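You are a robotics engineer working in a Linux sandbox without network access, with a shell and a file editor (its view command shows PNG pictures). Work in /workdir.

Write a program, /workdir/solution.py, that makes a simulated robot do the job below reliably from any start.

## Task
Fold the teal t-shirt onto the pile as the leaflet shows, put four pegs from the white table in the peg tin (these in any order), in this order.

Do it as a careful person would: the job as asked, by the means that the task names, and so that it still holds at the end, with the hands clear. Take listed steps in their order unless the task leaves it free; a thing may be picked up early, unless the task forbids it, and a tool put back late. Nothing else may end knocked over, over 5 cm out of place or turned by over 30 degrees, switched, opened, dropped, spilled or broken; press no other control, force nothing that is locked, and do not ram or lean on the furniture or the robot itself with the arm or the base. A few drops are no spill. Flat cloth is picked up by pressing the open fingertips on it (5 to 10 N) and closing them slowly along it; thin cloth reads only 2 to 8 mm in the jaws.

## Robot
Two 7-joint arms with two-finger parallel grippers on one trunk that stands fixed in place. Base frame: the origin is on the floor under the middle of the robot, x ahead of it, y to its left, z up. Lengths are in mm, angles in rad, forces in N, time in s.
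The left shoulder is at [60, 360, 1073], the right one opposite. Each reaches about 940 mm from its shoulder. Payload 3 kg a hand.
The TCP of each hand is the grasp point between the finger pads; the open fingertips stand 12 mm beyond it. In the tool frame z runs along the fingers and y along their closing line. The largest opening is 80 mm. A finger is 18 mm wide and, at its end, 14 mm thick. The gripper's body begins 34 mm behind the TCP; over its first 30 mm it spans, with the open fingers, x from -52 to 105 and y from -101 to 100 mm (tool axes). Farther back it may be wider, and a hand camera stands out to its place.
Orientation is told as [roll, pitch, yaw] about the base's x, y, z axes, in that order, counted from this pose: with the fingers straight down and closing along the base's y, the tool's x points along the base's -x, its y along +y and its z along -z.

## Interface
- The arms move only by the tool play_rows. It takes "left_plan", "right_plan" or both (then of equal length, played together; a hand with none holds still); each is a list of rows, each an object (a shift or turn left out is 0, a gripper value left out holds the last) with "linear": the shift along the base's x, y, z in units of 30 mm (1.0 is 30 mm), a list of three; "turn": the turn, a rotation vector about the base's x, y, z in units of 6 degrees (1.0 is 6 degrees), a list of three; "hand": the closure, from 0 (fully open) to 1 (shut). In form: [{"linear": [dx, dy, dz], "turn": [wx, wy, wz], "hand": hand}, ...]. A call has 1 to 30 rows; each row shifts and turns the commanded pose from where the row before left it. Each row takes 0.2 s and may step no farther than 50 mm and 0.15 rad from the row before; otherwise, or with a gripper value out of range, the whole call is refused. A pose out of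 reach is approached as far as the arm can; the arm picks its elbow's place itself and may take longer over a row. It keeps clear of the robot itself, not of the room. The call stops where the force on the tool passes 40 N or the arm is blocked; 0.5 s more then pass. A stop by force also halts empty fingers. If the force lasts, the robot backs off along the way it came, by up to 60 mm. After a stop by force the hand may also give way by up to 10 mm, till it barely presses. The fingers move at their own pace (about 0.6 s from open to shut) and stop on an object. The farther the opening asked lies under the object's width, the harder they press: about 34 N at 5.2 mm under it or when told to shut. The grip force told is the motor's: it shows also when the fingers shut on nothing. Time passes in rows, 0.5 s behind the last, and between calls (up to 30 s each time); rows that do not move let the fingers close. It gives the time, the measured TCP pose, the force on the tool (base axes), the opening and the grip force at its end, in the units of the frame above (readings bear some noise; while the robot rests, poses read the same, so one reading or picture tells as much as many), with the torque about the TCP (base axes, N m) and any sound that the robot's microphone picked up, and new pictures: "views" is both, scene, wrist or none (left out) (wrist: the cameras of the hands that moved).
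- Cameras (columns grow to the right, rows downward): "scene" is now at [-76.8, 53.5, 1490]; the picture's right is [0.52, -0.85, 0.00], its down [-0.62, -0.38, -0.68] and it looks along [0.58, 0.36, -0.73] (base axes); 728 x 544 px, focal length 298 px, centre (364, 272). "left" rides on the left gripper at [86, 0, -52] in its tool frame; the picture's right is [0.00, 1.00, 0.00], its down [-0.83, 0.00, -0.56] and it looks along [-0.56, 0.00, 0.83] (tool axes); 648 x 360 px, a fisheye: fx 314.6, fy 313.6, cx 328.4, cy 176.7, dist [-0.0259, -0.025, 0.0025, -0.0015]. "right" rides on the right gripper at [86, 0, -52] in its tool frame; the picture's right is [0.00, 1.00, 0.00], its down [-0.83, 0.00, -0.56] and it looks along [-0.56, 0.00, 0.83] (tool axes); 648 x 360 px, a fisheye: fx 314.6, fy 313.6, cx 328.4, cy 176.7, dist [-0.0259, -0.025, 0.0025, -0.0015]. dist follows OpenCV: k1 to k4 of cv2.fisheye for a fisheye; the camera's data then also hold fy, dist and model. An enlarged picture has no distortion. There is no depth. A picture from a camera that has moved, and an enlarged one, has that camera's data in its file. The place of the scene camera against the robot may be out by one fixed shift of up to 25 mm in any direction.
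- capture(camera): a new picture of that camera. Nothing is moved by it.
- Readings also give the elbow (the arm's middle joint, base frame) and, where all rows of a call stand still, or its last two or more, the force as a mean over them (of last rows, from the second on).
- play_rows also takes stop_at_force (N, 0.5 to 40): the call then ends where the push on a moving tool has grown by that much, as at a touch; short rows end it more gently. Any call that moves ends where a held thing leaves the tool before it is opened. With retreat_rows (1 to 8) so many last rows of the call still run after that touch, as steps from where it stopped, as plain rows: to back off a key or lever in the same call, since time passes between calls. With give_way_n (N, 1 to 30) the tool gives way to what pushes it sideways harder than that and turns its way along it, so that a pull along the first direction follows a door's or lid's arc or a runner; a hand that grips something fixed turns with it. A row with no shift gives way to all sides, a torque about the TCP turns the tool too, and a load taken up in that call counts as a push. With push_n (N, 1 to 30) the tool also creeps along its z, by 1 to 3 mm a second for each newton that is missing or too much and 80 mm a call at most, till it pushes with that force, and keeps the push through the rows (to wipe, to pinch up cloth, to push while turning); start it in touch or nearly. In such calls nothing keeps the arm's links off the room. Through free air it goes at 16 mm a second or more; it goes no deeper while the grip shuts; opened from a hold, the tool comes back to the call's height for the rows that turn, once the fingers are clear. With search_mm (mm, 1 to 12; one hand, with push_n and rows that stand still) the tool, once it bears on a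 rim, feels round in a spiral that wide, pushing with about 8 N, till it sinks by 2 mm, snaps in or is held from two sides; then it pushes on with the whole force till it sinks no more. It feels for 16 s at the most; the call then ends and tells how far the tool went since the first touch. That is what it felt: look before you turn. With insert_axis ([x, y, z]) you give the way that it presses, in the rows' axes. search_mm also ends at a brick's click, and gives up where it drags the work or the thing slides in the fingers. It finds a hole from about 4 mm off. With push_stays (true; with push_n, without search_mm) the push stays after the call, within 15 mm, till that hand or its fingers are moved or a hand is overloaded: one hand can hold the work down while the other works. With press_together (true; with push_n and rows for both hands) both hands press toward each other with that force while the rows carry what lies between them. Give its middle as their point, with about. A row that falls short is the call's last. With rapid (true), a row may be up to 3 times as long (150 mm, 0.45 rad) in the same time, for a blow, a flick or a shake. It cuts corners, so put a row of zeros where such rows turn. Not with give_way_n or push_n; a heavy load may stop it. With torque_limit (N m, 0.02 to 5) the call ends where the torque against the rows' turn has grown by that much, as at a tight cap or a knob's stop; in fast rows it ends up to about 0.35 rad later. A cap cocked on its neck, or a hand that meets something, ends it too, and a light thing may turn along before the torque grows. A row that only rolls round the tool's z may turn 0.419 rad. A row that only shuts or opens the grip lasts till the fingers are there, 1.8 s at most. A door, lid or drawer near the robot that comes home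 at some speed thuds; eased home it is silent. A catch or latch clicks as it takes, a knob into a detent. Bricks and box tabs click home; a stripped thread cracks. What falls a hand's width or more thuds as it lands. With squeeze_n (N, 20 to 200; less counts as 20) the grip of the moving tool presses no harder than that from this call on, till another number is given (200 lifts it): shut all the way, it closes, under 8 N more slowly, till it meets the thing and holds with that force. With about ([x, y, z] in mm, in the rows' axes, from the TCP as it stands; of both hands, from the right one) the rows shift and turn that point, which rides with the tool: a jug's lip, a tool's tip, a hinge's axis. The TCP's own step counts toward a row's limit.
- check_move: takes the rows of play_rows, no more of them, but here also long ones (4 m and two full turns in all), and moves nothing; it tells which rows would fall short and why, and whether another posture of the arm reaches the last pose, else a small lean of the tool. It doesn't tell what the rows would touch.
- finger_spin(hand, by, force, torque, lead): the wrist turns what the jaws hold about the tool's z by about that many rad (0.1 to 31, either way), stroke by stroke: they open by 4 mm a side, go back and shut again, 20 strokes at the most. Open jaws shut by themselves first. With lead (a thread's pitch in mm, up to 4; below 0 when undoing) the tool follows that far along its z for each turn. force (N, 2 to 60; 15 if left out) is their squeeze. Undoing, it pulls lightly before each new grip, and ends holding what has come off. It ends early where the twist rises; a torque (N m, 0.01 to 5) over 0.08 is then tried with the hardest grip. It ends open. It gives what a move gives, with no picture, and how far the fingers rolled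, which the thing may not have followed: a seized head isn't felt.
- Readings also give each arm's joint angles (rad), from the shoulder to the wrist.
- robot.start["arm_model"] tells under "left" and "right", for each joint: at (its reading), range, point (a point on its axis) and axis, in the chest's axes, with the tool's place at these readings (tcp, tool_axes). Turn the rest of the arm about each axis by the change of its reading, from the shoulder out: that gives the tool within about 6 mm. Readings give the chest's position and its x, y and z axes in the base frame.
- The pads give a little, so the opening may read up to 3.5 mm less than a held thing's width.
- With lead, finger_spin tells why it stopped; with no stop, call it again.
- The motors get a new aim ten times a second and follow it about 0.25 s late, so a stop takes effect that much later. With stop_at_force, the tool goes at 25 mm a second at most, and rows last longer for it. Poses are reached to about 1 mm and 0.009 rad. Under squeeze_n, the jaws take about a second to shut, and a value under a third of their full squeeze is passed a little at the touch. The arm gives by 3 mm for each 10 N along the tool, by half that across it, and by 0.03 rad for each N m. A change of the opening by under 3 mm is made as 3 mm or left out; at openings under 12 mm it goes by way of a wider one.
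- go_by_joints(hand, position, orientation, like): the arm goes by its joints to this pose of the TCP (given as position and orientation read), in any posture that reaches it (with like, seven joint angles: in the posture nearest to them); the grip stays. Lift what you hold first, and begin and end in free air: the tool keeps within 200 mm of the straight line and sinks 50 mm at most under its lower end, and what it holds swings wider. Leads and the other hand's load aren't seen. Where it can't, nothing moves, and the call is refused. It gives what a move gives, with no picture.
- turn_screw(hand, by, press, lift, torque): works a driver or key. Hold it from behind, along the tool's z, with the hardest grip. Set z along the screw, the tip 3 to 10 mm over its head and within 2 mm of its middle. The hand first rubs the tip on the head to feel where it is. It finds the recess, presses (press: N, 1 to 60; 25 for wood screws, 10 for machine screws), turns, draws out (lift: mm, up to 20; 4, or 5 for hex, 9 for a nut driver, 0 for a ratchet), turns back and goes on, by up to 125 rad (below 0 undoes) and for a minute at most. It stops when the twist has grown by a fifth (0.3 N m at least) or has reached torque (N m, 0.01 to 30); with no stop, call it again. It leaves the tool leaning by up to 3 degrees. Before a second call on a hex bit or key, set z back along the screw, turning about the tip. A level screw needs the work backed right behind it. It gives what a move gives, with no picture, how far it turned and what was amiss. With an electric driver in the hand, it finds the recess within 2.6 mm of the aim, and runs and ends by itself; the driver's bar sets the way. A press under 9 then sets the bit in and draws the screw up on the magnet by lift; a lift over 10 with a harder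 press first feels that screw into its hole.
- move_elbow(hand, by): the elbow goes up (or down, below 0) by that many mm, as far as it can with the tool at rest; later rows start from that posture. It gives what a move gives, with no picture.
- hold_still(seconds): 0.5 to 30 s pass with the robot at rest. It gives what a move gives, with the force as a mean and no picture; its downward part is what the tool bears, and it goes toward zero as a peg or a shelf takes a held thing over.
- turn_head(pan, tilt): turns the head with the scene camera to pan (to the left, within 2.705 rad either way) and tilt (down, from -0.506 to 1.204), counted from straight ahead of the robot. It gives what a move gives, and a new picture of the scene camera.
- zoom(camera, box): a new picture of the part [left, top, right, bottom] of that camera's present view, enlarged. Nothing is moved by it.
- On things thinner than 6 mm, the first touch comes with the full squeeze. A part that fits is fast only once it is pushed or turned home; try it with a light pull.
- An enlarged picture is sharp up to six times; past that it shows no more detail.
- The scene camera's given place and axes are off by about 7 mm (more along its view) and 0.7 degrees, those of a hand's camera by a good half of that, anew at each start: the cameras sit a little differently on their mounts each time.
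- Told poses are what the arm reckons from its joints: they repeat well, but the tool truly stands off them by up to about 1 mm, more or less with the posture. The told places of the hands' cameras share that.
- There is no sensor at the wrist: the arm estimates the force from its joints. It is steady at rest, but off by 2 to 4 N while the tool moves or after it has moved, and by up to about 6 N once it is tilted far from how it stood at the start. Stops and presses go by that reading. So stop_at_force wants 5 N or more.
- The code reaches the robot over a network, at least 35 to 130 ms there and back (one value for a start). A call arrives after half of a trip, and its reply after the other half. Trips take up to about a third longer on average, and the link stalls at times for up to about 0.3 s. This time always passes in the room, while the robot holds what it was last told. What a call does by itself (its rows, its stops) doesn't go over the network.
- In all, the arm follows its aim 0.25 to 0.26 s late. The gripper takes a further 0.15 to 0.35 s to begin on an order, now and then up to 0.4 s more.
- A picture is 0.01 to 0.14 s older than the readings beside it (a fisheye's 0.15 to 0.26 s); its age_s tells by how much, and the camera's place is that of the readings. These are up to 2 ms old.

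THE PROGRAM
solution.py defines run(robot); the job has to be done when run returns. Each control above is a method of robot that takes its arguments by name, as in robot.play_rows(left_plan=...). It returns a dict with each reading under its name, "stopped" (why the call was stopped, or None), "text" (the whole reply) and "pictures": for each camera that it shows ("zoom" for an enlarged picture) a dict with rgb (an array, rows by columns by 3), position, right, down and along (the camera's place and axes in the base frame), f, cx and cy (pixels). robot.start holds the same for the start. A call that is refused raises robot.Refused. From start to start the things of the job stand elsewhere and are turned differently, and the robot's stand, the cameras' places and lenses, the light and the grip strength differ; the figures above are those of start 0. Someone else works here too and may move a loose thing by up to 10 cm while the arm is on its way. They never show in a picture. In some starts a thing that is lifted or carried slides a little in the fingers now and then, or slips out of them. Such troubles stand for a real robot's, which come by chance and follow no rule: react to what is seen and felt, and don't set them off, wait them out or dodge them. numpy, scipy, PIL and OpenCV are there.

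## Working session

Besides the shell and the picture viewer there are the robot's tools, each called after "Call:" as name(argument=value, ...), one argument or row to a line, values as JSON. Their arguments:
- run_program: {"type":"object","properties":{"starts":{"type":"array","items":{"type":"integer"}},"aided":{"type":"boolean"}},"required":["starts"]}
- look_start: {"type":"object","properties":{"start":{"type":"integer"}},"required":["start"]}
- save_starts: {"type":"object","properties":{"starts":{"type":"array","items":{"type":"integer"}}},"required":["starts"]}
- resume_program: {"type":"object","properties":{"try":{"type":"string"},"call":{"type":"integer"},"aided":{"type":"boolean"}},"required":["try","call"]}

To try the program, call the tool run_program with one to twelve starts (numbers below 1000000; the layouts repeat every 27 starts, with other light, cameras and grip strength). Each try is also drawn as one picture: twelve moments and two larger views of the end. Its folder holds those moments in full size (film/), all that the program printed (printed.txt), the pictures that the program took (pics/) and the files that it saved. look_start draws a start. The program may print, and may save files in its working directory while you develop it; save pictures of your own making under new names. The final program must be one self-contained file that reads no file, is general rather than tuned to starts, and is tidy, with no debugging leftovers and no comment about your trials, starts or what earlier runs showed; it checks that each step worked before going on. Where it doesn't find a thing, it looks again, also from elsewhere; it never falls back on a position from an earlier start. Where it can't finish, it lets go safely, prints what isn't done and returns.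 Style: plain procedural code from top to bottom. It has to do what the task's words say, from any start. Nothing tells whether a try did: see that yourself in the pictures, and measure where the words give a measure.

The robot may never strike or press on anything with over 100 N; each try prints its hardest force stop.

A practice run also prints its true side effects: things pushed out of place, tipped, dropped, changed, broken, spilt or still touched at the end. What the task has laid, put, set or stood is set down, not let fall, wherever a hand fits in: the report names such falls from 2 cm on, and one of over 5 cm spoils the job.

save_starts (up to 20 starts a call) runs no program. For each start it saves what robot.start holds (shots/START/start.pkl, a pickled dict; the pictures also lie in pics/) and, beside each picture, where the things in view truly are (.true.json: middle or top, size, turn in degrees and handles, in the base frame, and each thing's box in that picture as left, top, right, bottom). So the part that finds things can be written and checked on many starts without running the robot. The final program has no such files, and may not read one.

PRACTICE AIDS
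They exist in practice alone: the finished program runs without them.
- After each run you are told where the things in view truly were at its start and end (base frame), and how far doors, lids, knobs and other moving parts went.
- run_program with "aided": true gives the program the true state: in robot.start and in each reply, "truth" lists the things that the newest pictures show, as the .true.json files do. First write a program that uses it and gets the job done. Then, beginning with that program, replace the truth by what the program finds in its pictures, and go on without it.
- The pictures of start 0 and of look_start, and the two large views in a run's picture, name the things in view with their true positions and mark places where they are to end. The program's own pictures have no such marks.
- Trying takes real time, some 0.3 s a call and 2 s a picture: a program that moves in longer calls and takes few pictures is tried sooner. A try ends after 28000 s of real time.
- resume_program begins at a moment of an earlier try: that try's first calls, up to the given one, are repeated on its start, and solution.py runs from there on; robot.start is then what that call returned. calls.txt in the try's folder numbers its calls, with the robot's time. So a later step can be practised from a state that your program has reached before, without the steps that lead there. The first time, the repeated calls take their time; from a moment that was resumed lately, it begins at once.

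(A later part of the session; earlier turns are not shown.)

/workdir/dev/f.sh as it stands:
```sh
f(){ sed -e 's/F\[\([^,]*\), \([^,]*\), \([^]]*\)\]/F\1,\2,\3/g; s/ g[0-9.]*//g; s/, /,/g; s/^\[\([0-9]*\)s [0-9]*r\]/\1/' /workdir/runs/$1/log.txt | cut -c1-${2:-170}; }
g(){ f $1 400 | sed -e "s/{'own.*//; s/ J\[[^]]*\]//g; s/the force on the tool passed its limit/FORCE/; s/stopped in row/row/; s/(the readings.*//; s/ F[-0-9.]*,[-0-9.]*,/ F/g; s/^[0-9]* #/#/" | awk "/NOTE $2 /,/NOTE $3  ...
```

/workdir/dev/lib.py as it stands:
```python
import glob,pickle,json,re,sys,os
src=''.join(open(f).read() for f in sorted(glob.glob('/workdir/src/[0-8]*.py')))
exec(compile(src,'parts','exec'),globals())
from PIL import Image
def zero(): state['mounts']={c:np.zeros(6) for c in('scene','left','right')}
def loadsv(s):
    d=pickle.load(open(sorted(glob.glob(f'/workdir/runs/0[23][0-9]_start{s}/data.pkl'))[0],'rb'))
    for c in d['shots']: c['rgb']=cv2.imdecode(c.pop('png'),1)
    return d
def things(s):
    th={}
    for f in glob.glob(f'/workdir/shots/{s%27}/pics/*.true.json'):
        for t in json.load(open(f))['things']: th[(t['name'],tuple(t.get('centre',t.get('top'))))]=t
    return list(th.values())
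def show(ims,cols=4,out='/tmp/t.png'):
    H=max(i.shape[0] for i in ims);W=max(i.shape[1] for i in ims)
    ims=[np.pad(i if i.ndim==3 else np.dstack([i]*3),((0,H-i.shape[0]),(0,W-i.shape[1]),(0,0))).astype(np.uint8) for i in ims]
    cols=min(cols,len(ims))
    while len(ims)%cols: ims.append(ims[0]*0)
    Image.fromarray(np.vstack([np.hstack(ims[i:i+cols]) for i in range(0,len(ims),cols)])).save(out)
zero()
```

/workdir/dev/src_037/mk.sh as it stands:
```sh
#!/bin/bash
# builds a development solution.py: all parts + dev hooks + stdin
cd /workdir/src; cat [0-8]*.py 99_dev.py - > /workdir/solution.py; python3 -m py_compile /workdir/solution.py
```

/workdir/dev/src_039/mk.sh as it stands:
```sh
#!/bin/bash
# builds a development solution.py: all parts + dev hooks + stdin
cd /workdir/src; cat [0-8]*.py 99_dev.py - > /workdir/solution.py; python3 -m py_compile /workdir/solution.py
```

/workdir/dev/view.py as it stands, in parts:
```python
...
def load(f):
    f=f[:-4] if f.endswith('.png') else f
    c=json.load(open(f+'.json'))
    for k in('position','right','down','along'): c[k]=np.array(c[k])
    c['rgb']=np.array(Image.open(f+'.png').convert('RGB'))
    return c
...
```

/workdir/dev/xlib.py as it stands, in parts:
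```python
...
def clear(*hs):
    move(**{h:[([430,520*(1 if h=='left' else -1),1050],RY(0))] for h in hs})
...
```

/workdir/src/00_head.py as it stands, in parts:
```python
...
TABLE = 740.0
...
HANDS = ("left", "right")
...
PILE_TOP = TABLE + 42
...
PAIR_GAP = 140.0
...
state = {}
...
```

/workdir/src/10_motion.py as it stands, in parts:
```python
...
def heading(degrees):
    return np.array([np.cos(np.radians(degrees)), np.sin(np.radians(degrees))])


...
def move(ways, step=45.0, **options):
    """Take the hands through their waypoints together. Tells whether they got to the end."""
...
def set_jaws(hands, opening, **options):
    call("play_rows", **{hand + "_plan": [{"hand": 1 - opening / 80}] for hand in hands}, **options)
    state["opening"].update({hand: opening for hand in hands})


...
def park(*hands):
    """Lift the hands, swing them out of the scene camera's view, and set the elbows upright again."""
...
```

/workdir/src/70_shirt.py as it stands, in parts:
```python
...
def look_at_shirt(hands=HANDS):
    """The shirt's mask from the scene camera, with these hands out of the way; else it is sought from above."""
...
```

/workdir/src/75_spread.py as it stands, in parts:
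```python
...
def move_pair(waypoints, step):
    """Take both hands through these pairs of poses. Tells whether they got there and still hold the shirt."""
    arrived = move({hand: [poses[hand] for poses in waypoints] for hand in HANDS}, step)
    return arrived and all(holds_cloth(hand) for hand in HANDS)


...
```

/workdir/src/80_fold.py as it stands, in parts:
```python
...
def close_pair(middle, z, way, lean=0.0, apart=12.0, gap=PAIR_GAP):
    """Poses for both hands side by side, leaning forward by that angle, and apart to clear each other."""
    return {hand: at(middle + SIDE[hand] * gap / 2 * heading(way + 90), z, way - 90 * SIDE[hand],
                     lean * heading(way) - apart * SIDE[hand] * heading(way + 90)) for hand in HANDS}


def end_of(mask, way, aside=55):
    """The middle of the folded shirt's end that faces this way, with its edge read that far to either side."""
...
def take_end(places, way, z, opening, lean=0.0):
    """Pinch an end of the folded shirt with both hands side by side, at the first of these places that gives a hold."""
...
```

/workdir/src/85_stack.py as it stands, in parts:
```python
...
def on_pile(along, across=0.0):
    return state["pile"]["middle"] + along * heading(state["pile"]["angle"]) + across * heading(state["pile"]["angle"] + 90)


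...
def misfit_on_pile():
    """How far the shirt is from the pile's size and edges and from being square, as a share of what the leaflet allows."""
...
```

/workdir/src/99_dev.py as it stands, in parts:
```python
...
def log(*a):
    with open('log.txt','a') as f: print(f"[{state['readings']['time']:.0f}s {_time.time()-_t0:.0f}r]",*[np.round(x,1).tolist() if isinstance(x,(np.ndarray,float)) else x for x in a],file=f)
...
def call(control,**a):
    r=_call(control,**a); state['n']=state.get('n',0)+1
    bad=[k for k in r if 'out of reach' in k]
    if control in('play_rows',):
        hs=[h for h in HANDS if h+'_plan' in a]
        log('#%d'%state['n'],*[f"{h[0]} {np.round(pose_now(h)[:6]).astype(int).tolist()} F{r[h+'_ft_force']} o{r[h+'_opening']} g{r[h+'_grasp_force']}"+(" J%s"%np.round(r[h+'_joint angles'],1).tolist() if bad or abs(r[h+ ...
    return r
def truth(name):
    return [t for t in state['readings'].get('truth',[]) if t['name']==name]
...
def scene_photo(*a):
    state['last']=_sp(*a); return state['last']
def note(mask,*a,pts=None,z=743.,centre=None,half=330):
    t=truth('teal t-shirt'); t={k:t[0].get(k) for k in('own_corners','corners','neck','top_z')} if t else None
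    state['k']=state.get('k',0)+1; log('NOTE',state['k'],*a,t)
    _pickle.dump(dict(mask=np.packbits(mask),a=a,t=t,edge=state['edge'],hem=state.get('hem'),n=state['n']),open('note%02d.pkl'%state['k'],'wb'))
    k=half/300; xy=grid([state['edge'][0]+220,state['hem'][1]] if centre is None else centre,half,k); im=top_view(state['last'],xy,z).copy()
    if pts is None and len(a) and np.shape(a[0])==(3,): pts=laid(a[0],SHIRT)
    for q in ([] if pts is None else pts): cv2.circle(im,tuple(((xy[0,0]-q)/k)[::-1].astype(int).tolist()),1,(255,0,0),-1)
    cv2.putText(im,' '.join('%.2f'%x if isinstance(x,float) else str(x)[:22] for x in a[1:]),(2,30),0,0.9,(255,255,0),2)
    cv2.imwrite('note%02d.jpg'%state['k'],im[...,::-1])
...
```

Call:
run_program(
  starts=[3,18,21,6,1,7,10,25,11,14,20,26],
  aided=true,
)

```text
start 3: the program ran to its end; ended at 626 s after 343 calls; force stops 0; side effects: child pile was pushed out of place; picture: runs/040_start3/film.png
truly, at the start (base frame, mm): teal t-shirt middle [702.0, -48.0, 763.0], its own corners (two of the hem, then the upper outer ends) [[673.0, -45.0, 751.0], [659.0, -62.0, 741.0], [734.0, -110.0, 741.0], [628.0, 26.0, 741.0]], the middle of its top edge [759.0, -21.0, 742.0], 22% lying open; peg middle [538.0, 247.0, 748.0], turned 112.0 degrees; peg tin inside top [855.0, 344.0, 744.0], turned 74.0 degrees; peg middle [496.0, -105.0, 748.0], turned -82.0 degrees; peg middle [599.0, -276.0, 748.0], turned 164.0 degrees; peg middle [641.0, 416.0, 748.0], turned -99.0 degrees; folded yellow t-shirt middle [640.0, -432.0, 771.0], turned -106.0 degrees; folded red t-shirt middle [635.0, -440.0, 750.0], turned -109.0 degrees; leaflet middle [999.0, -143.0, 873.0], turned -88.0 degrees
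truly, at the end (base frame, mm): teal t-shirt middle [595.0, -386.0, 779.0], its own corners (two of the hem, then the upper outer ends) [[689.0, -266.0, 817.0], [776.0, -350.0, 800.0], [547.0, -354.0, 758.0], [480.0, -435.0, 750.0]], the middle of its top edge [452.0, -385.0, 760.0], 36% lying open; peg middle [508.0, 450.0, 748.0], turned -169.0 degrees; peg tin inside top [855.0, 344.0, 744.0], turned 74.0 degrees; peg middle [513.0, 368.0, 748.0], turned 2.0 degrees; peg middle [503.0, 540.0, 748.0], turned -157.0 degrees; peg middle [641.0, 416.0, 748.0], turned -99.0 degrees
The shirt is not folded onto the pile: the pile could not be slid back to its place.

start 18: the program ran to its end; ended at 506 s after 287 calls; force stops 0; side effects: none; picture: runs/040_start18/film.png
truly, at the start (base frame, mm): teal t-shirt middle [667.0, 35.0, 763.0], its own corners (two of the hem, then the upper outer ends) [[637.0, 37.0, 751.0], [624.0, 20.0, 741.0], [700.0, -26.0, 741.0], [590.0, 107.0, 741.0]], the middle of its top edge [723.0, 64.0, 742.0], 22% lying open; peg middle [610.0, 158.0, 748.0], turned 4.0 degrees; peg tin inside top [777.0, 492.0, 744.0], turned -145.0 degrees; peg middle [681.0, -166.0, 748.0], turned -13.0 degrees; peg middle [463.0, 531.0, 748.0], turned -79.0 degrees; peg middle [636.0, -517.0, 748.0], turned -142.0 degrees; folded yellow t-shirt middle [736.0, -319.0, 771.0], turned -95.0 degrees; folded red t-shirt middle [734.0, -332.0, 750.0], turned -98.0 degrees
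truly, at the end (base frame, mm): teal t-shirt middle [715.0, -298.0, 780.0], its own corners (two of the hem, then the upper outer ends) [[830.0, -344.0, 799.0], [795.0, -447.0, 793.0], [681.0, -243.0, 786.0], [642.0, -219.0, 759.0]], the middle of its top edge [666.0, -175.0, 742.0], 38% lying open; peg middle [498.0, 428.0, 748.0], turned 8.0 degrees; peg tin inside top [777.0, 492.0, 744.0], turned -145.0 degrees; peg middle [566.0, 520.0, 748.0], turned -163.0 degrees; peg middle [463.0, 531.0, 748.0], turned -79.0 degrees; peg middle [636.0, -517.0, 748.0], turned -142.0 degrees
The shirt is not folded onto the pile: it does not lie true on the pile.

start 21: the program ran to its end; ended at 559 s after 323 calls; force stops 0; side effects: child pile was pushed out of place; picture: runs/040_start21/film.png
truly, at the start (base frame, mm): teal t-shirt middle [635.0, 18.0, 763.0], its own corners (two of the hem, then the upper outer ends) [[605.0, 17.0, 751.0], [594.0, -1.0, 741.0], [674.0, -39.0, 741.0], [552.0, 82.0, 741.0]], the middle of its top edge [688.0, 52.0, 742.0], 22% lying open; peg middle [453.0, -555.0, 748.0], turned 120.0 degrees; peg middle [680.0, -194.0, 748.0], turned 178.0 degrees; peg middle [558.0, 483.0, 748.0], turned 38.0 degrees; peg middle [680.0, 155.0, 748.0], turned 24.0 degrees; folded yellow t-shirt middle [597.0, -376.0, 771.0], turned -97.0 degrees; folded red t-shirt middle [595.0, -390.0, 750.0], turned -100.0 degrees
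truly, at the end (base frame, mm): teal t-shirt middle [436.0, -345.0, 737.0], its own corners (two of the hem, then the upper outer ends) [[624.0, -355.0, 799.0], [615.0, -403.0, 797.0], [344.0, -368.0, 647.0], [351.0, -344.0, 667.0]], the middle of its top edge [373.0, -318.0, 592.0], 37% lying open; peg middle [459.0, 438.0, 748.0], turned 11.0 degrees; peg tin inside top [912.0, 493.0, 744.0], turned -103.0 degrees; peg middle [560.0, 384.0, 748.0], turned 3.0 degrees; peg middle [487.0, 533.0, 748.0], turned 22.0 degrees; peg middle [558.0, 483.0, 748.0], turned 38.0 degrees; folded yellow t-shirt middle [513.0, -365.0, 771.0], turned -98.0 degrees; folded red t-shirt middle [520.0, -380.0, 750.0], turned -100.0 degrees
The shirt is not folded onto the pile: the pile could not be slid back to its place.

start 6: the program ran to its end; ended at 270 s after 175 calls; force stops 0; side effects: none; picture: runs/040_start6/film.png
truly, at the start (base frame, mm): teal t-shirt middle [730.0, -107.0, 763.0], its own corners (two of the hem, then the upper outer ends) [[702.0, -118.0, 751.0], [697.0, -139.0, 741.0], [785.0, -150.0, 741.0], [632.0, -73.0, 741.0]], the middle of its top edge [770.0, -59.0, 742.0], 22% lying open; peg middle [556.0, 301.0, 748.0], turned -26.0 degrees; peg tin inside top [774.0, 179.0, 744.0], turned -20.0 degrees; peg middle [752.0, -311.0, 748.0], turned -145.0 degrees; peg middle [732.0, 445.0, 748.0], turned 172.0 degrees; peg middle [578.0, -267.0, 748.0], turned 132.0 degrees; peg tin middle [774.0, 179.0, 762.0], turned -20.0 degrees
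truly, at the end (base frame, mm): teal t-shirt middle [643.0, -154.0, 757.0], its own corners (two of the hem, then the upper outer ends) [[645.0, -253.0, 753.0], [533.0, 14.0, 758.0], [497.0, -100.0, 741.0], [777.0, -298.0, 747.0]], the middle of its top edge [629.0, -223.0, 742.0], 32% lying open; peg middle [553.0, 451.0, 748.0], turned -170.0 degrees; peg tin inside top [774.0, 179.0, 744.0], turned -20.0 degrees; peg middle [604.0, 383.0, 748.0], turned -177.0 degrees; peg middle [732.0, 445.0, 748.0], turned 172.0 degrees; peg middle [556.0, 301.0, 748.0], turned -26.0 degrees
The shirt is not folded onto the pile: it would not lie flat for folding.

start 1: the program ran to its end; ended at 463 s after 273 calls; force stops 0; side effects: none; picture: runs/040_start1/film.png
truly, at the start (base frame, mm): teal t-shirt middle [620.0, 13.0, 763.0], its own corners (two of the hem, then the upper outer ends) [[590.0, 12.0, 750.0], [579.0, -6.0, 741.0], [659.0, -44.0, 741.0], [537.0, 77.0, 741.0]], the middle of its top edge [673.0, 47.0, 742.0], 22% lying open; peg middle [526.0, 206.0, 748.0], turned -7.0 degrees; peg tin inside top [945.0, 468.0, 744.0], turned -127.0 degrees; peg middle [642.0, 486.0, 748.0], turned 3.0 degrees; peg middle [484.0, -655.0, 748.0], turned 176.0 degrees; peg middle [587.0, -147.0, 748.0], turned -152.0 degrees; folded yellow t-shirt middle [645.0, -339.0, 771.0], turned -101.0 degrees; folded red t-shirt middle [641.0, -351.0, 750.0], turned -103.0 degrees
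truly, at the end (base frame, mm): teal t-shirt middle [626.0, -359.0, 798.0], its own corners (two of the hem, then the upper outer ends) [[770.0, -326.0, 790.0], [758.0, -373.0, 792.0], [578.0, -374.0, 824.0], [641.0, -368.0, 795.0]], the middle of its top edge [612.0, -446.0, 815.0], 30% lying open; peg middle [500.0, 450.0, 748.0], turned 11.0 degrees; peg tin inside top [945.0, 468.0, 744.0], turned -127.0 degrees; peg middle [516.0, 369.0, 748.0], turned 4.0 degrees; peg middle [484.0, -655.0, 748.0], turned 176.0 degrees; peg middle [642.0, 486.0, 748.0], turned 3.0 degrees
The shirt is not folded onto the pile: it does not lie true on the pile.

start 7: the program ran to its end; ended at 469 s after 274 calls; force stops 0; side effects: none; picture: runs/040_start7/film.png
truly, at the start (base frame, mm): teal t-shirt middle [654.0, 48.0, 763.0], its own corners (two of the hem, then the upper outer ends) [[625.0, 46.0, 751.0], [614.0, 27.0, 741.0], [695.0, -8.0, 741.0], [570.0, 109.0, 741.0]], the middle of its top edge [706.0, 84.0, 742.0], 22% lying open; peg middle [539.0, 265.0, 748.0], turned 53.0 degrees; peg tin inside top [826.0, 376.0, 744.0], turned 29.0 degrees; peg middle [510.0, -486.0, 748.0], turned -9.0 degrees; peg middle [642.0, 470.0, 748.0], turned -162.0 degrees; peg middle [450.0, -228.0, 748.0], turned 154.0 degrees; folded yellow t-shirt middle [665.0, -319.0, 771.0], turned -76.0 degrees; folded red t-shirt middle [667.0, -321.0, 750.0], turned -78.0 degrees; leaflet middle [963.0, -13.0, 873.0], turned -82.0 degrees
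truly, at the end (base frame, mm): teal t-shirt middle [680.0, -316.0, 794.0], its own corners (two of the hem, then the upper outer ends) [[778.0, -273.0, 787.0], [798.0, -309.0, 775.0], [675.0, -293.0, 802.0], [686.0, -355.0, 796.0]], the middle of its top edge [769.0, -300.0, 795.0], 26% lying open; peg middle [501.0, 450.0, 748.0], turned 12.0 degrees; peg tin inside top [826.0, 376.0, 744.0], turned 29.0 degrees; peg middle [510.0, 370.0, 748.0], turned -179.0 degrees; peg middle [486.0, 539.0, 748.0], turned -158.0 degrees; peg middle [642.0, 470.0, 748.0], turned -162.0 degrees
The shirt is not folded onto the pile: it does not lie true on the pile.

start 10: the program ran to its end; ended at 503 s after 282 calls; force stops 1, the hardest at 40 N; side effects: none; picture: runs/040_start10/film.png
truly, at the start (base frame, mm): teal t-shirt middle [620.0, 13.0, 763.0], its own corners (two of the hem, then the upper outer ends) [[590.0, 12.0, 750.0], [579.0, -6.0, 741.0], [659.0, -44.0, 741.0], [537.0, 77.0, 741.0]], the middle of its top edge [673.0, 47.0, 742.0], 22% lying open; peg middle [498.0, -87.0, 748.0], turned 31.0 degrees; peg tin inside top [807.0, 218.0, 744.0], turned -4.0 degrees; peg middle [480.0, 295.0, 748.0], turned -29.0 degrees; peg middle [654.0, -150.0, 748.0], turned -174.0 degrees; peg middle [669.0, 159.0, 748.0], turned -167.0 degrees; folded yellow t-shirt middle [728.0, -390.0, 771.0], turned -95.0 degrees; folded red t-shirt middle [726.0, -403.0, 750.0], turned -97.0 degrees; peg tin middle [807.0, 218.0, 762.0], turned -4.0 degrees
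truly, at the end (base frame, mm): teal t-shirt middle [713.0, -410.0, 799.0], its own corners (two of the hem, then the upper outer ends) [[847.0, -368.0, 797.0], [837.0, -403.0, 798.0], [670.0, -439.0, 826.0], [748.0, -435.0, 791.0]], the middle of its top edge [713.0, -492.0, 794.0], 27% lying open; peg middle [498.0, 451.0, 748.0], turned -168.0 degrees; peg tin inside top [807.0, 218.0, 744.0], turned -4.0 degrees; peg middle [536.0, 376.0, 748.0], turned -179.0 degrees; peg middle [476.0, 536.0, 748.0], turned -156.0 degrees; peg middle [480.0, 295.0, 748.0], turned -29.0 degrees
The shirt is not folded onto the pile: it does not lie true on the pile.

start 25: the program ran to its end; ended at 626 s after 326 calls; force stops 0; side effects: child pile was pushed out of place; picture: runs/040_start25/film.png
truly, at the start (base frame, mm): teal t-shirt middle [541.0, -311.0, 763.0], its own corners (two of the hem, then the upper outer ends) [[512.0, -319.0, 751.0], [504.0, -339.0, 741.0], [590.0, -360.0, 741.0], [447.0, -266.0, 741.0]], the middle of its top edge [586.0, -268.0, 742.0], 22% lying open; peg middle [463.0, -436.0, 748.0], turned 134.0 degrees; peg tin inside top [923.0, 228.0, 744.0], turned 24.0 degrees; peg middle [381.0, -888.0, 748.0], turned -110.0 degrees; peg middle [677.0, 167.0, 748.0], turned -160.0 degrees; peg middle [723.0, -223.0, 748.0], turned 70.0 degrees; folded yellow t-shirt middle [542.0, -676.0, 771.0], turned -92.0 degrees; folded red t-shirt middle [541.0, -686.0, 750.0], turned -95.0 degrees
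truly, at the end (base frame, mm): teal t-shirt middle [586.0, -477.0, 767.0], its own corners (two of the hem, then the upper outer ends) [[680.0, -443.0, 756.0], [683.0, -476.0, 759.0], [593.0, -420.0, 786.0], [608.0, -521.0, 749.0]], the middle of its top edge [667.0, -474.0, 759.0], 25% lying open; peg middle [382.0, -292.0, 748.0], turned 151.0 degrees; peg tin inside top [923.0, 228.0, 744.0], turned 24.0 degrees; peg middle [604.0, -203.0, 748.0], turned 17.0 degrees; peg middle [450.0, -301.0, 748.0], turned -176.0 degrees; peg middle [381.0, -888.0, 748.0], turned -110.0 degrees; folded yellow t-shirt middle [459.0, -398.0, 771.0], turned -82.0 degrees; folded red t-shirt middle [469.0, -398.0, 750.0], turned -84.0 degrees
The shirt is not folded onto the pile: the pile could not be slid back to its place.

start 11: the program ran to its end; ended at 502 s after 299 calls; force stops 0; side effects: none; picture: runs/040_start11/film.png
truly, at the start (base frame, mm): teal t-shirt middle [610.0, -9.0, 763.0], its own corners (two of the hem, then the upper outer ends) [[582.0, -19.0, 751.0], [576.0, -40.0, 741.0], [663.0, -54.0, 741.0], [513.0, 29.0, 741.0]], the middle of its top edge [652.0, 37.0, 742.0], 23% lying open; peg middle [763.0, -168.0, 748.0], turned 105.0 degrees; peg tin inside top [873.0, 356.0, 744.0], turned -145.0 degrees; peg middle [494.0, 436.0, 748.0], turned 81.0 degrees; peg middle [522.0, -263.0, 748.0], turned 162.0 degrees; peg middle [450.0, 269.0, 748.0], turned -116.0 degrees; leaflet middle [975.0, -73.0, 873.0], turned -81.0 degrees; folded yellow t-shirt middle [713.0, -487.0, 771.0], turned -63.0 degrees; peg tin middle [873.0, 356.0, 762.0], turned -145.0 degrees
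truly, at the end (base frame, mm): teal t-shirt middle [727.0, -483.0, 794.0], its own corners (two of the hem, then the upper outer ends) [[822.0, -416.0, 771.0], [840.0, -470.0, 801.0], [704.0, -433.0, 799.0], [748.0, -531.0, 789.0]], the middle of its top edge [808.0, -452.0, 797.0], 25% lying open; peg middle [590.0, 434.0, 748.0], turned 10.0 degrees; peg tin inside top [873.0, 356.0, 744.0], turned -145.0 degrees; peg middle [554.0, 353.0, 748.0], turned -1.0 degrees; peg middle [668.0, 519.0, 748.0], turned -164.0 degrees; peg middle [494.0, 436.0, 748.0], turned 81.0 degrees
The shirt is not folded onto the pile: it does not lie true on the pile.

start 14: the program ran to its end; ended at 482 s after 277 calls; force stops 0; side effects: none; picture: runs/040_start14/film.png
truly, at the start (base frame, mm): teal t-shirt middle [686.0, 42.0, 763.0], its own corners (two of the hem, then the upper outer ends) [[656.0, 38.0, 751.0], [647.0, 19.0, 741.0], [730.0, -12.0, 741.0], [598.0, 98.0, 741.0]], the middle of its top edge [736.0, 80.0, 742.0], 23% lying open; peg middle [483.0, -610.0, 748.0], turned -93.0 degrees; peg tin inside top [880.0, 602.0, 744.0], turned -88.0 degrees; peg middle [561.0, 358.0, 748.0], turned 149.0 degrees; peg middle [585.0, -426.0, 748.0], turned -21.0 degrees; peg middle [634.0, 528.0, 748.0], turned -64.0 degrees; folded yellow t-shirt middle [776.0, -316.0, 771.0], turned -89.0 degrees; folded red t-shirt middle [775.0, -324.0, 750.0], turned -91.0 degrees; leaflet middle [932.0, 94.0, 873.0], turned -92.0 degrees
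truly, at the end (base frame, mm): teal t-shirt middle [823.0, -339.0, 793.0], its own corners (two of the hem, then the upper outer ends) [[904.0, -272.0, 759.0], [917.0, -339.0, 760.0], [810.0, -342.0, 800.0], [840.0, -391.0, 791.0]], the middle of its top edge [913.0, -351.0, 777.0], 22% lying open; peg middle [502.0, 451.0, 748.0], turned -168.0 degrees; peg tin inside top [880.0, 602.0, 744.0], turned -88.0 degrees; peg middle [561.0, 358.0, 748.0], turned 149.0 degrees; peg middle [634.0, 528.0, 748.0], turned -64.0 degrees; peg middle [483.0, -610.0, 748.0], turned -93.0 degrees
The shirt is not folded onto the pile: it does not lie true on the pile.

start 20: the program ran to its end; ended at 856 s after 483 calls; force stops 1, the hardest at 40 N; side effects: none; picture: runs/040_start20/film.png
truly, at the start (base frame, mm): teal t-shirt middle [621.0, 136.0, 763.0], its own corners (two of the hem, then the upper outer ends) [[591.0, 135.0, 751.0], [580.0, 117.0, 741.0], [659.0, 78.0, 741.0], [539.0, 201.0, 741.0]], the middle of its top edge [675.0, 169.0, 742.0], 22% lying open; peg middle [539.0, 376.0, 748.0], turned -60.0 degrees; peg tin inside top [507.0, 644.0, 744.0], turned 97.0 degrees; peg middle [465.0, 186.0, 748.0], turned 63.0 degrees; peg middle [424.0, -43.0, 748.0], turned -66.0 degrees; peg middle [529.0, -508.0, 748.0], turned 32.0 degrees; folded yellow t-shirt middle [591.0, -275.0, 771.0], turned -95.0 degrees; folded red t-shirt middle [588.0, -287.0, 750.0], turned -97.0 degrees; peg tin middle [507.0, 644.0, 762.0], turned 97.0 degrees
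truly, at the end (base frame, mm): teal t-shirt middle [629.0, -253.0, 796.0], its own corners (two of the hem, then the upper outer ends) [[731.0, -240.0, 780.0], [725.0, -311.0, 764.0], [635.0, -307.0, 798.0], [658.0, -293.0, 794.0]], the middle of its top edge [668.0, -275.0, 817.0], 22% lying open; peg middle [488.0, 477.0, 748.0], turned 16.0 degrees; peg tin inside top [507.0, 644.0, 744.0], turned 97.0 degrees; peg middle [510.0, 398.0, 748.0], turned -176.0 degrees; peg middle [611.0, 469.0, 748.0], turned 12.0 degrees; peg middle [518.0, -511.0, 748.0], turned 36.0 degrees; peg tin middle [507.0, 644.0, 762.0], turned 97.0 degrees
The shirt is not folded onto the pile: it does not lie true on the pile.

start 26: the program ran to its end; ended at 415 s after 245 calls; force stops 0; side effects: none; picture: runs/040_start26/film.png
truly, at the start (base frame, mm): teal t-shirt middle [701.0, 129.0, 763.0], its own corners (two of the hem, then the upper outer ends) [[671.0, 135.0, 751.0], [656.0, 120.0, 741.0], [725.0, 64.0, 741.0], [635.0, 210.0, 741.0]], the middle of its top edge [760.0, 150.0, 742.0], 22% lying open; peg middle [529.0, 56.0, 748.0], turned -118.0 degrees; peg tin inside top [717.0, 414.0, 744.0], turned 137.0 degrees; peg middle [687.0, -144.0, 748.0], turned 41.0 degrees; peg middle [530.0, 495.0, 748.0], turned -120.0 degrees; peg middle [494.0, 176.0, 748.0], turned -27.0 degrees; folded yellow t-shirt middle [631.0, -333.0, 771.0], turned -63.0 degrees; folded red t-shirt middle [633.0, -344.0, 750.0], turned -66.0 degrees; peg tin middle [717.0, 414.0, 762.0], turned 137.0 degrees
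truly, at the end (base frame, mm): teal t-shirt middle [667.0, -317.0, 795.0], its own corners (two of the hem, then the upper outer ends) [[745.0, -260.0, 763.0], [771.0, -303.0, 782.0], [642.0, -262.0, 802.0], [690.0, -347.0, 790.0]], the middle of its top edge [753.0, -293.0, 787.0], 22% lying open; peg middle [509.0, 392.0, 748.0], turned 4.0 degrees; peg tin inside top [717.0, 414.0, 744.0], turned 137.0 degrees; peg middle [515.0, 603.0, 748.0], turned 28.0 degrees; peg middle [603.0, 335.0, 748.0], turned 176.0 degrees; peg middle [530.0, 495.0, 748.0], turned -120.0 degrees
The shirt is not folded onto the pile: it does not lie true on the pile.
```

```bash
cd /workdir/dev; cat > pile.py <<'E'
from lib import *
S=int(sys.argv[2]); rows=[]
for p in sys.argv[1].split(','):
  for d in sorted(glob.glob('/workdir/runs/'+p),key=lambda d:(int(d.split('start')[-1])%3,d)):
    for f in sorted(glob.glob(d+'/pile*.pkl')):
        k=int(f[-6:-4]); ims=[]
        for j in (k-5,k-2,k-1,k,k+1):
            im=cv2.imread(d+'/note%02d.jpg'%j)[...,::-1]
            if j==k-5: im=im[40:560,170:430]
            if j==k-1: im=im[100:550,100:500]
            if j==k-2: im=im[60:540,90:510]
            im=cv2.resize(im,(S*im.shape[1]//im.shape[0],S),interpolation=cv2.INTER_AREA).copy(); cv2.putText(im,d.split('start')[-1]+':%d'%j,(2,S-6),0,0.5,(255,255,0),1); ims.append(im)
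        rows.append(np.hstack(ims))
show(rows,int(sys.argv[3]) if len(sys.argv)>3 else 2)
E
python3 pile.py '040*' 230 2
```

```text
(no output)
```

View /tmp/t.png

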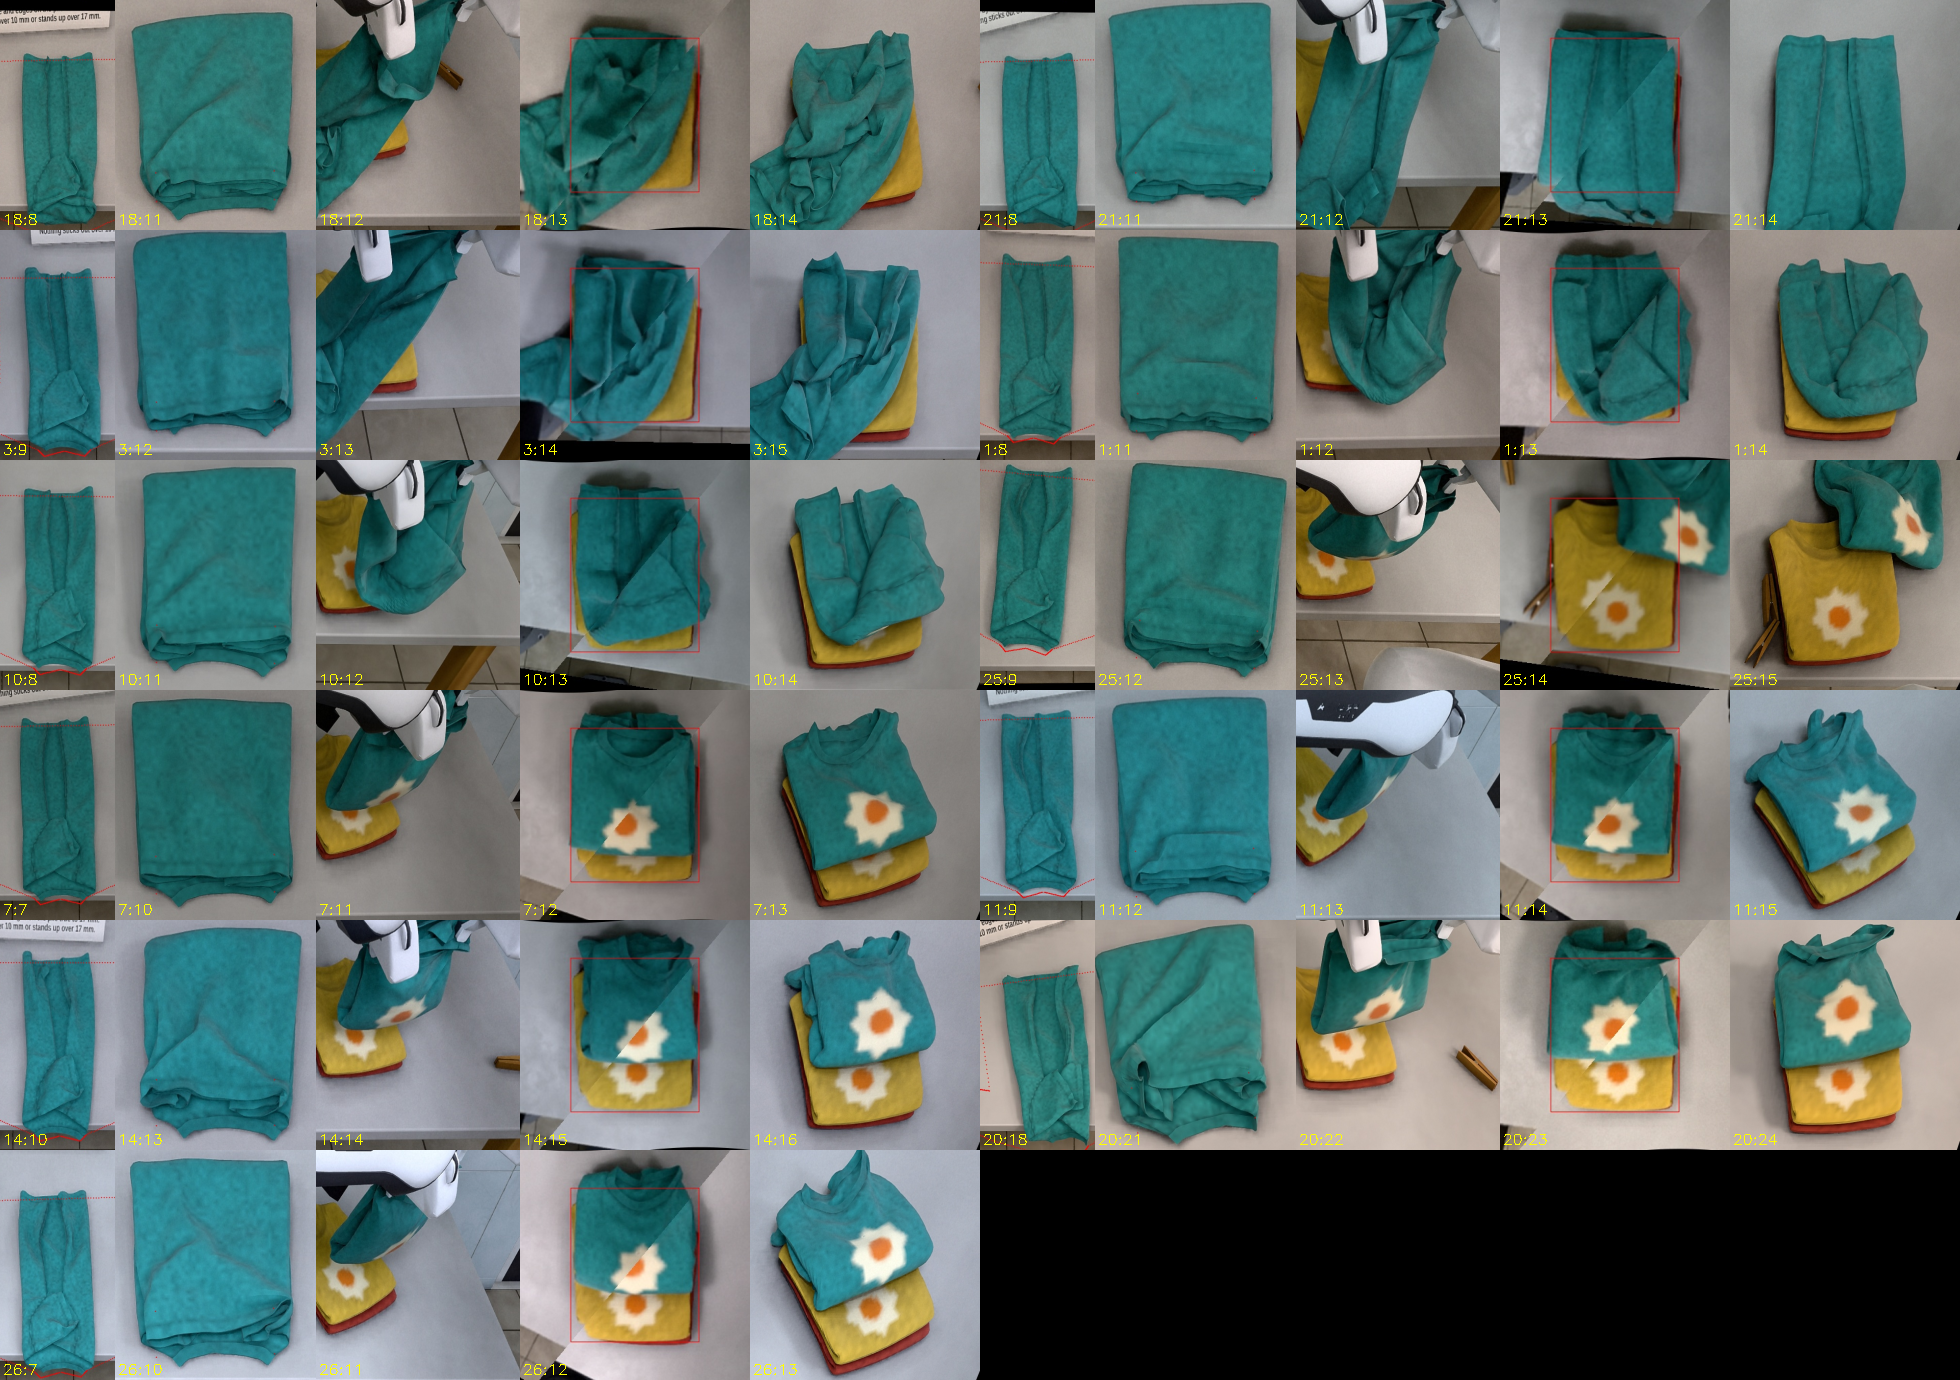

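```bash
cd /workdir/dev; . ./f.sh; g 040_start7 10 13 150 | head -16; for s in 1:11 21:11 11:12; do g 040_start${s%:*} ${s#*:} 99 150 | sed -n 5,7p; done; grep -h "ONPILE" ../runs/040_start{7,11,14,26}/log.txt | cut -c14-; python3 - <<'E'
from lib import *
ims=[cv2.imread('/workdir/runs/040_start%d/note%02d.jpg'%a)[...,::-1] for a in ((7,10),(7,11),(7,13),(11,12),(11,13),(11,15))]
show(ims,3)
E
```

```text
377 NOTE 10 0 
#238 l [449,108,900,-89,0,-12] F0.1 o33.8 r [452,-132,900,91,0,12] F-0.5 o79.8 
#239 l [450,58,850,-89,0,-12] F-2.0 o33.8 r [453,-83,851,91,0,12] F-0.3 o79.8 
#240 l [450,58,788,-89,4,-12] F-0.6 o43.8 r [452,-82,787,91,4,12] F2.5 o43.8 
#241 l [450,57,758,-89,5,-12] F6.7 o43.8 r [452,-82,759,91,4,12] F8.0 o43.8 
#242 l [452,57,759,-89,5,-12] F8.9 o8.6 r [454,-82,759,91,4,12] F10.5 o7.8 
#243 l [448,58,766,-89,4,-12] F-0.6 o4.5 r [450,-83,766,91,3,12] F-1.1 o4.5 
#244 l [454,-292,1037,-71,6,-16] F0.0 o4.5 r [501,-425,1036,109,-5,16] F-0.8 o4.5 
398 HANG 11 [[446.0,-330.0,1034.0],[464.0,-404.0,1023.0],[461.0,-335.0,949.0],[498.0,-392.0,946.0]]
#246 l [644,-228,822,-71,5,-16] F-0.4 o4.5 r [689,-360,823,109,-6,16] F-0.2 o4.5 
#247 l [644,-229,823,-71,5,-16] F-0.4 o44.5 r [689,-361,822,109,-6,16] F0.0 o44.5 
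#248 l [699,-209,810,-71,15,-15] F-1.2 o43.5 r [745,-341,810,109,2,19] F-2.9 o44.5 
#249 l [683,-161,1001,-71,13,-14] F-2.3 o43.5 r [760,-388,1002,109,2,19] F0.7 o44.5 
#252 r [574,-426,1034,19,-11,-4] F-0.9 o44.5 
#254 r [591,-218,1032,199,11,4] F1.5 o44.5 
434 TRUE 12 corners [[133,-78,771],[139,72,774],[-63,98,787],[-67,-87,788]] own [[128,17,789],[136,-21,776],[23,28,802],[16,-33,796]] neck [[111,-5,79
#242 l [450,106,759,-92,4,-12] F9.0 o43.4 r [444,-33,758,88,5,12] F7.7 o44.1 
#243 l [451,106,760,-92,4,-12] F11.1 o7.7 r [445,-32,760,88,5,12] F9.2 o4.9 
#244 l [447,107,765,-92,3,-12] F0.9 o7.0 r [443,-34,765,88,4,12] F-0.5 o4.5 
#263 l [427,54,758,-89,5,-12] F6.3 o34.0 r [430,-85,758,91,4,12] F7.7 o34.4 
#264 l [428,54,758,-89,5,-12] F8.1 o3.3 r [430,-85,759,91,4,12] F9.5 o7.0 
#265 l [424,55,765,-89,3,-12] F-1.5 o3.3 r [427,-86,766,91,4,12] F-0.5 o5.9 
#266 l [448,57,758,-89,4,-12] F4.5 o53.6 r [452,-82,758,91,4,12] F8.3 o53.8 
#267 l [449,58,759,-89,4,-12] F6.1 o5.0 r [453,-82,760,92,4,12] F10.6 o6.1 
#268 l [447,59,766,-89,4,-12] F-1.0 o4.9 r [449,-81,765,91,3,12] F1.6 o5.6 
```

View /tmp/t.png

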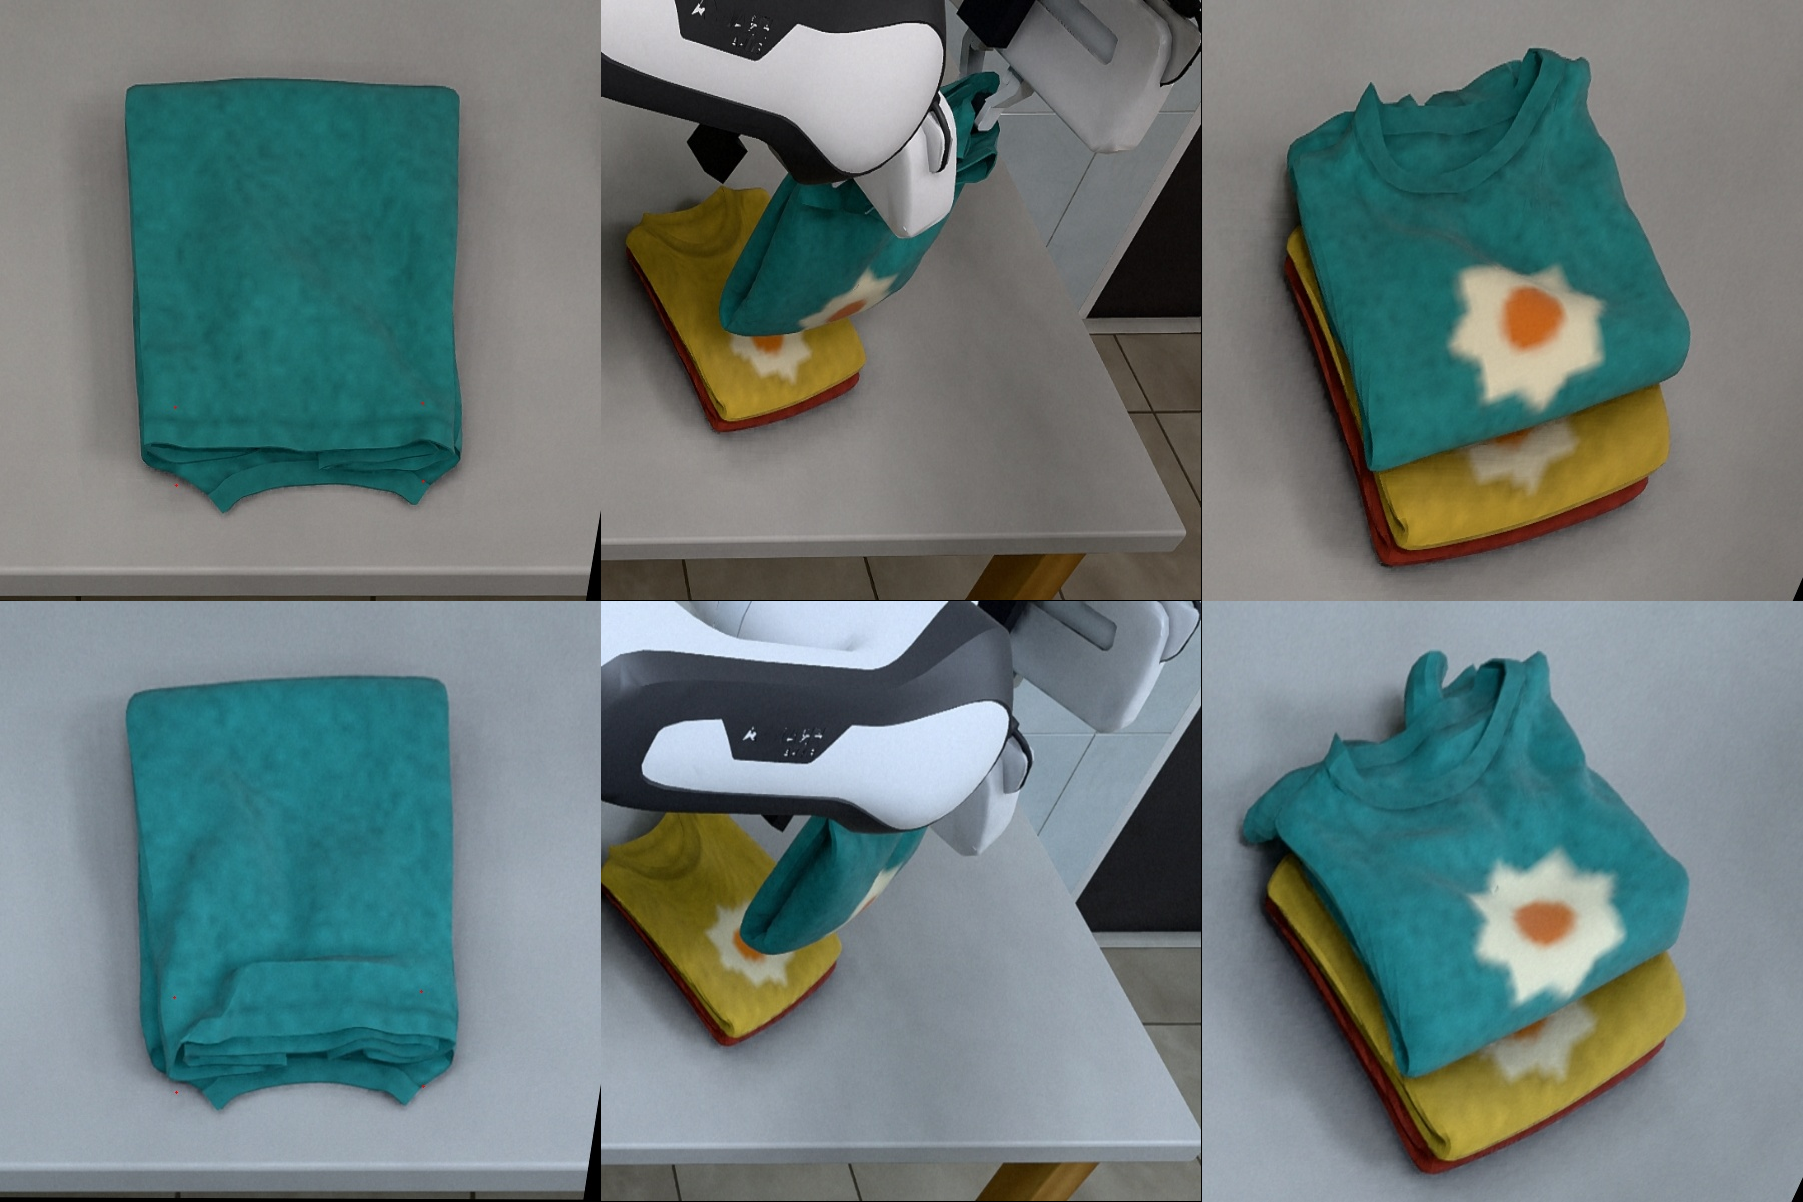

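```bash
cd /workdir/dev; sed -n '233,239p' ../runs/040_start7/calls.txt | cut -c1-80; cat > emb.py <<'E'
import sys,pickle,zlib,base64,glob,numpy as np
d='/workdir/runs/'+sys.argv[1]; s=pickle.load(open(d+'/state.pkl','rb'))
p=sorted(glob.glob(d+'/pile*.pkl'))
if p and len(sys.argv)<3: s['pile']=pickle.load(open(p[0],'rb'))['pile']
s['overview']=dict(s['overview'],rgb=np.zeros(s['overview']['rgb'].shape,np.uint8))
s={k:v for k,v in s.items() if k in('mounts','white','edge','inward','ends','leaflet','hem','home','tin','pile','overview','clear')}
s['clear']=s['clear'].astype(np.uint8) if s['clear'].max()<256 else s['clear'].clip(0,255).astype(np.uint8)
print('''import zlib as _z,base64 as _b
def restore(robot):
    state.clear(); state.update(_pickle.loads(_z.decompress(_b.b64decode(%r))))
    state.update(robot=robot,readings=dict(robot.start),opening=dict.fromkeys(HANDS,80.0),steps=[],loaded=False,passed_over=[]); state['clear']=state['clear'].astype(float)
    call('play_rows',left_plan=[{'hand':0}],right_plan=[{'hand':0}])
'''%base64.b64encode(zlib.compress(pickle.dumps(s),9)))
E
cat >> ../src/99_dev.py <<'E'
def snap(tag='',half=200,z=800.,centre=None):
    pic=scene_photo(state['pile']['middle'] if centre is None else centre,half,z); state['k']=state.get('k',0)+1
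    t=truth('teal t-shirt'); ax=np.array([heading(state['pile']['angle']),heading(state['pile']['angle']+90)]).T
    rel=lambda P:[np.r_[(np.array(p[:2])-state['pile']['middle'])@ax,p[2]-782].round().astype(int).tolist() for p in P]
    if t: log('SNAP',state['k'],tag,'corners',rel(t[0]['corners']),'own',rel(t[0]['own_corners']),'neck',rel([t[0]['neck']]),t[0]['top_z']-782)
    im=pic['rgb']; im=cv2.resize(im,(600,600*im.shape[0]//im.shape[1])).copy(); cv2.putText(im,tag,(2,30),0,0.9,(255,255,0),2)
    cv2.imwrite('note%02d.jpg'%state['k'],im[...,::-1])
E
cat > /tmp/x1.py <<'E'
def run(robot):
    restore(robot); way=WAY
    def over(along, z, lean, gap=PAIR_GAP):
        return close_pair(on_pile(along), PILE_TOP + z, state["pile"]["angle"], lean, 17, gap)
    end = end_of(look_at_shirt(), way + 180, PAIR_GAP / 2)
    log('end',end)
    take_end([end + DEPTH * heading(way)], way, TABLE + Z, OPEN, LEAN)
    move_pair([close_pair(end + 25 * heading(way), TABLE + 60, way)],30); snap('lift',130,760.,end+[50,0])
    lift = [close_pair(end + on * heading(way), TABLE + z, way) for on, z in ((85, 190), (110, 300))]
    move_pair(lift + [over(-125, 255, 0)], 35); snap('hang',200,900.)
    for p in PATH:
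        move_pair([over(*p)], 30); snap(str(p))
    last=PATH[-1]
    set_jaws(HANDS, ROPEN); snap('open')
    move({hand: [over(*p)[hand] for p in OUT] for hand in HANDS}, step=12)
    move({hand: [over(OUT[-1][0], 130, 0, 240)[hand], over(OUT[-1][0], 220, 0, 240)[hand]] for hand in HANDS}, step=30)
    park(*HANDS); misfit_on_pile()
E
cat > x.sh <<'E'
#!/bin/bash
# x.sh run script params
cd /workdir/dev; (python3 emb.py $1; cat $2; echo "$3") | ../src/mk.sh
E
chmod +x x.sh; grep "NOTE 7" ../runs/040_start7/log.txt | cut -c1-80; ./x.sh 040_start7 /tmp/x1.py 'WAY=1.0; DEPTH=13; Z=16; OPEN=40; LEAN=14; PATH=[(-125,215,0),(-30,165,0),(45,85,-8),(80,42,-12)]; ROPEN=34; OUT=[(100,70,-12)]'
```

```text
233 372.9 s play_rows
234 376.6 s play_rows
235 376.6 s zoom
236 376.7 s capture
237 376.9 s zoom
238 380.3 s play_rows
239 382.0 s play_rows
[315s 1183r] NOTE 7 [575.1, -4.2, 180.9] [93, 94, 94, 92, 91, 92, 93] {'own_corn
```

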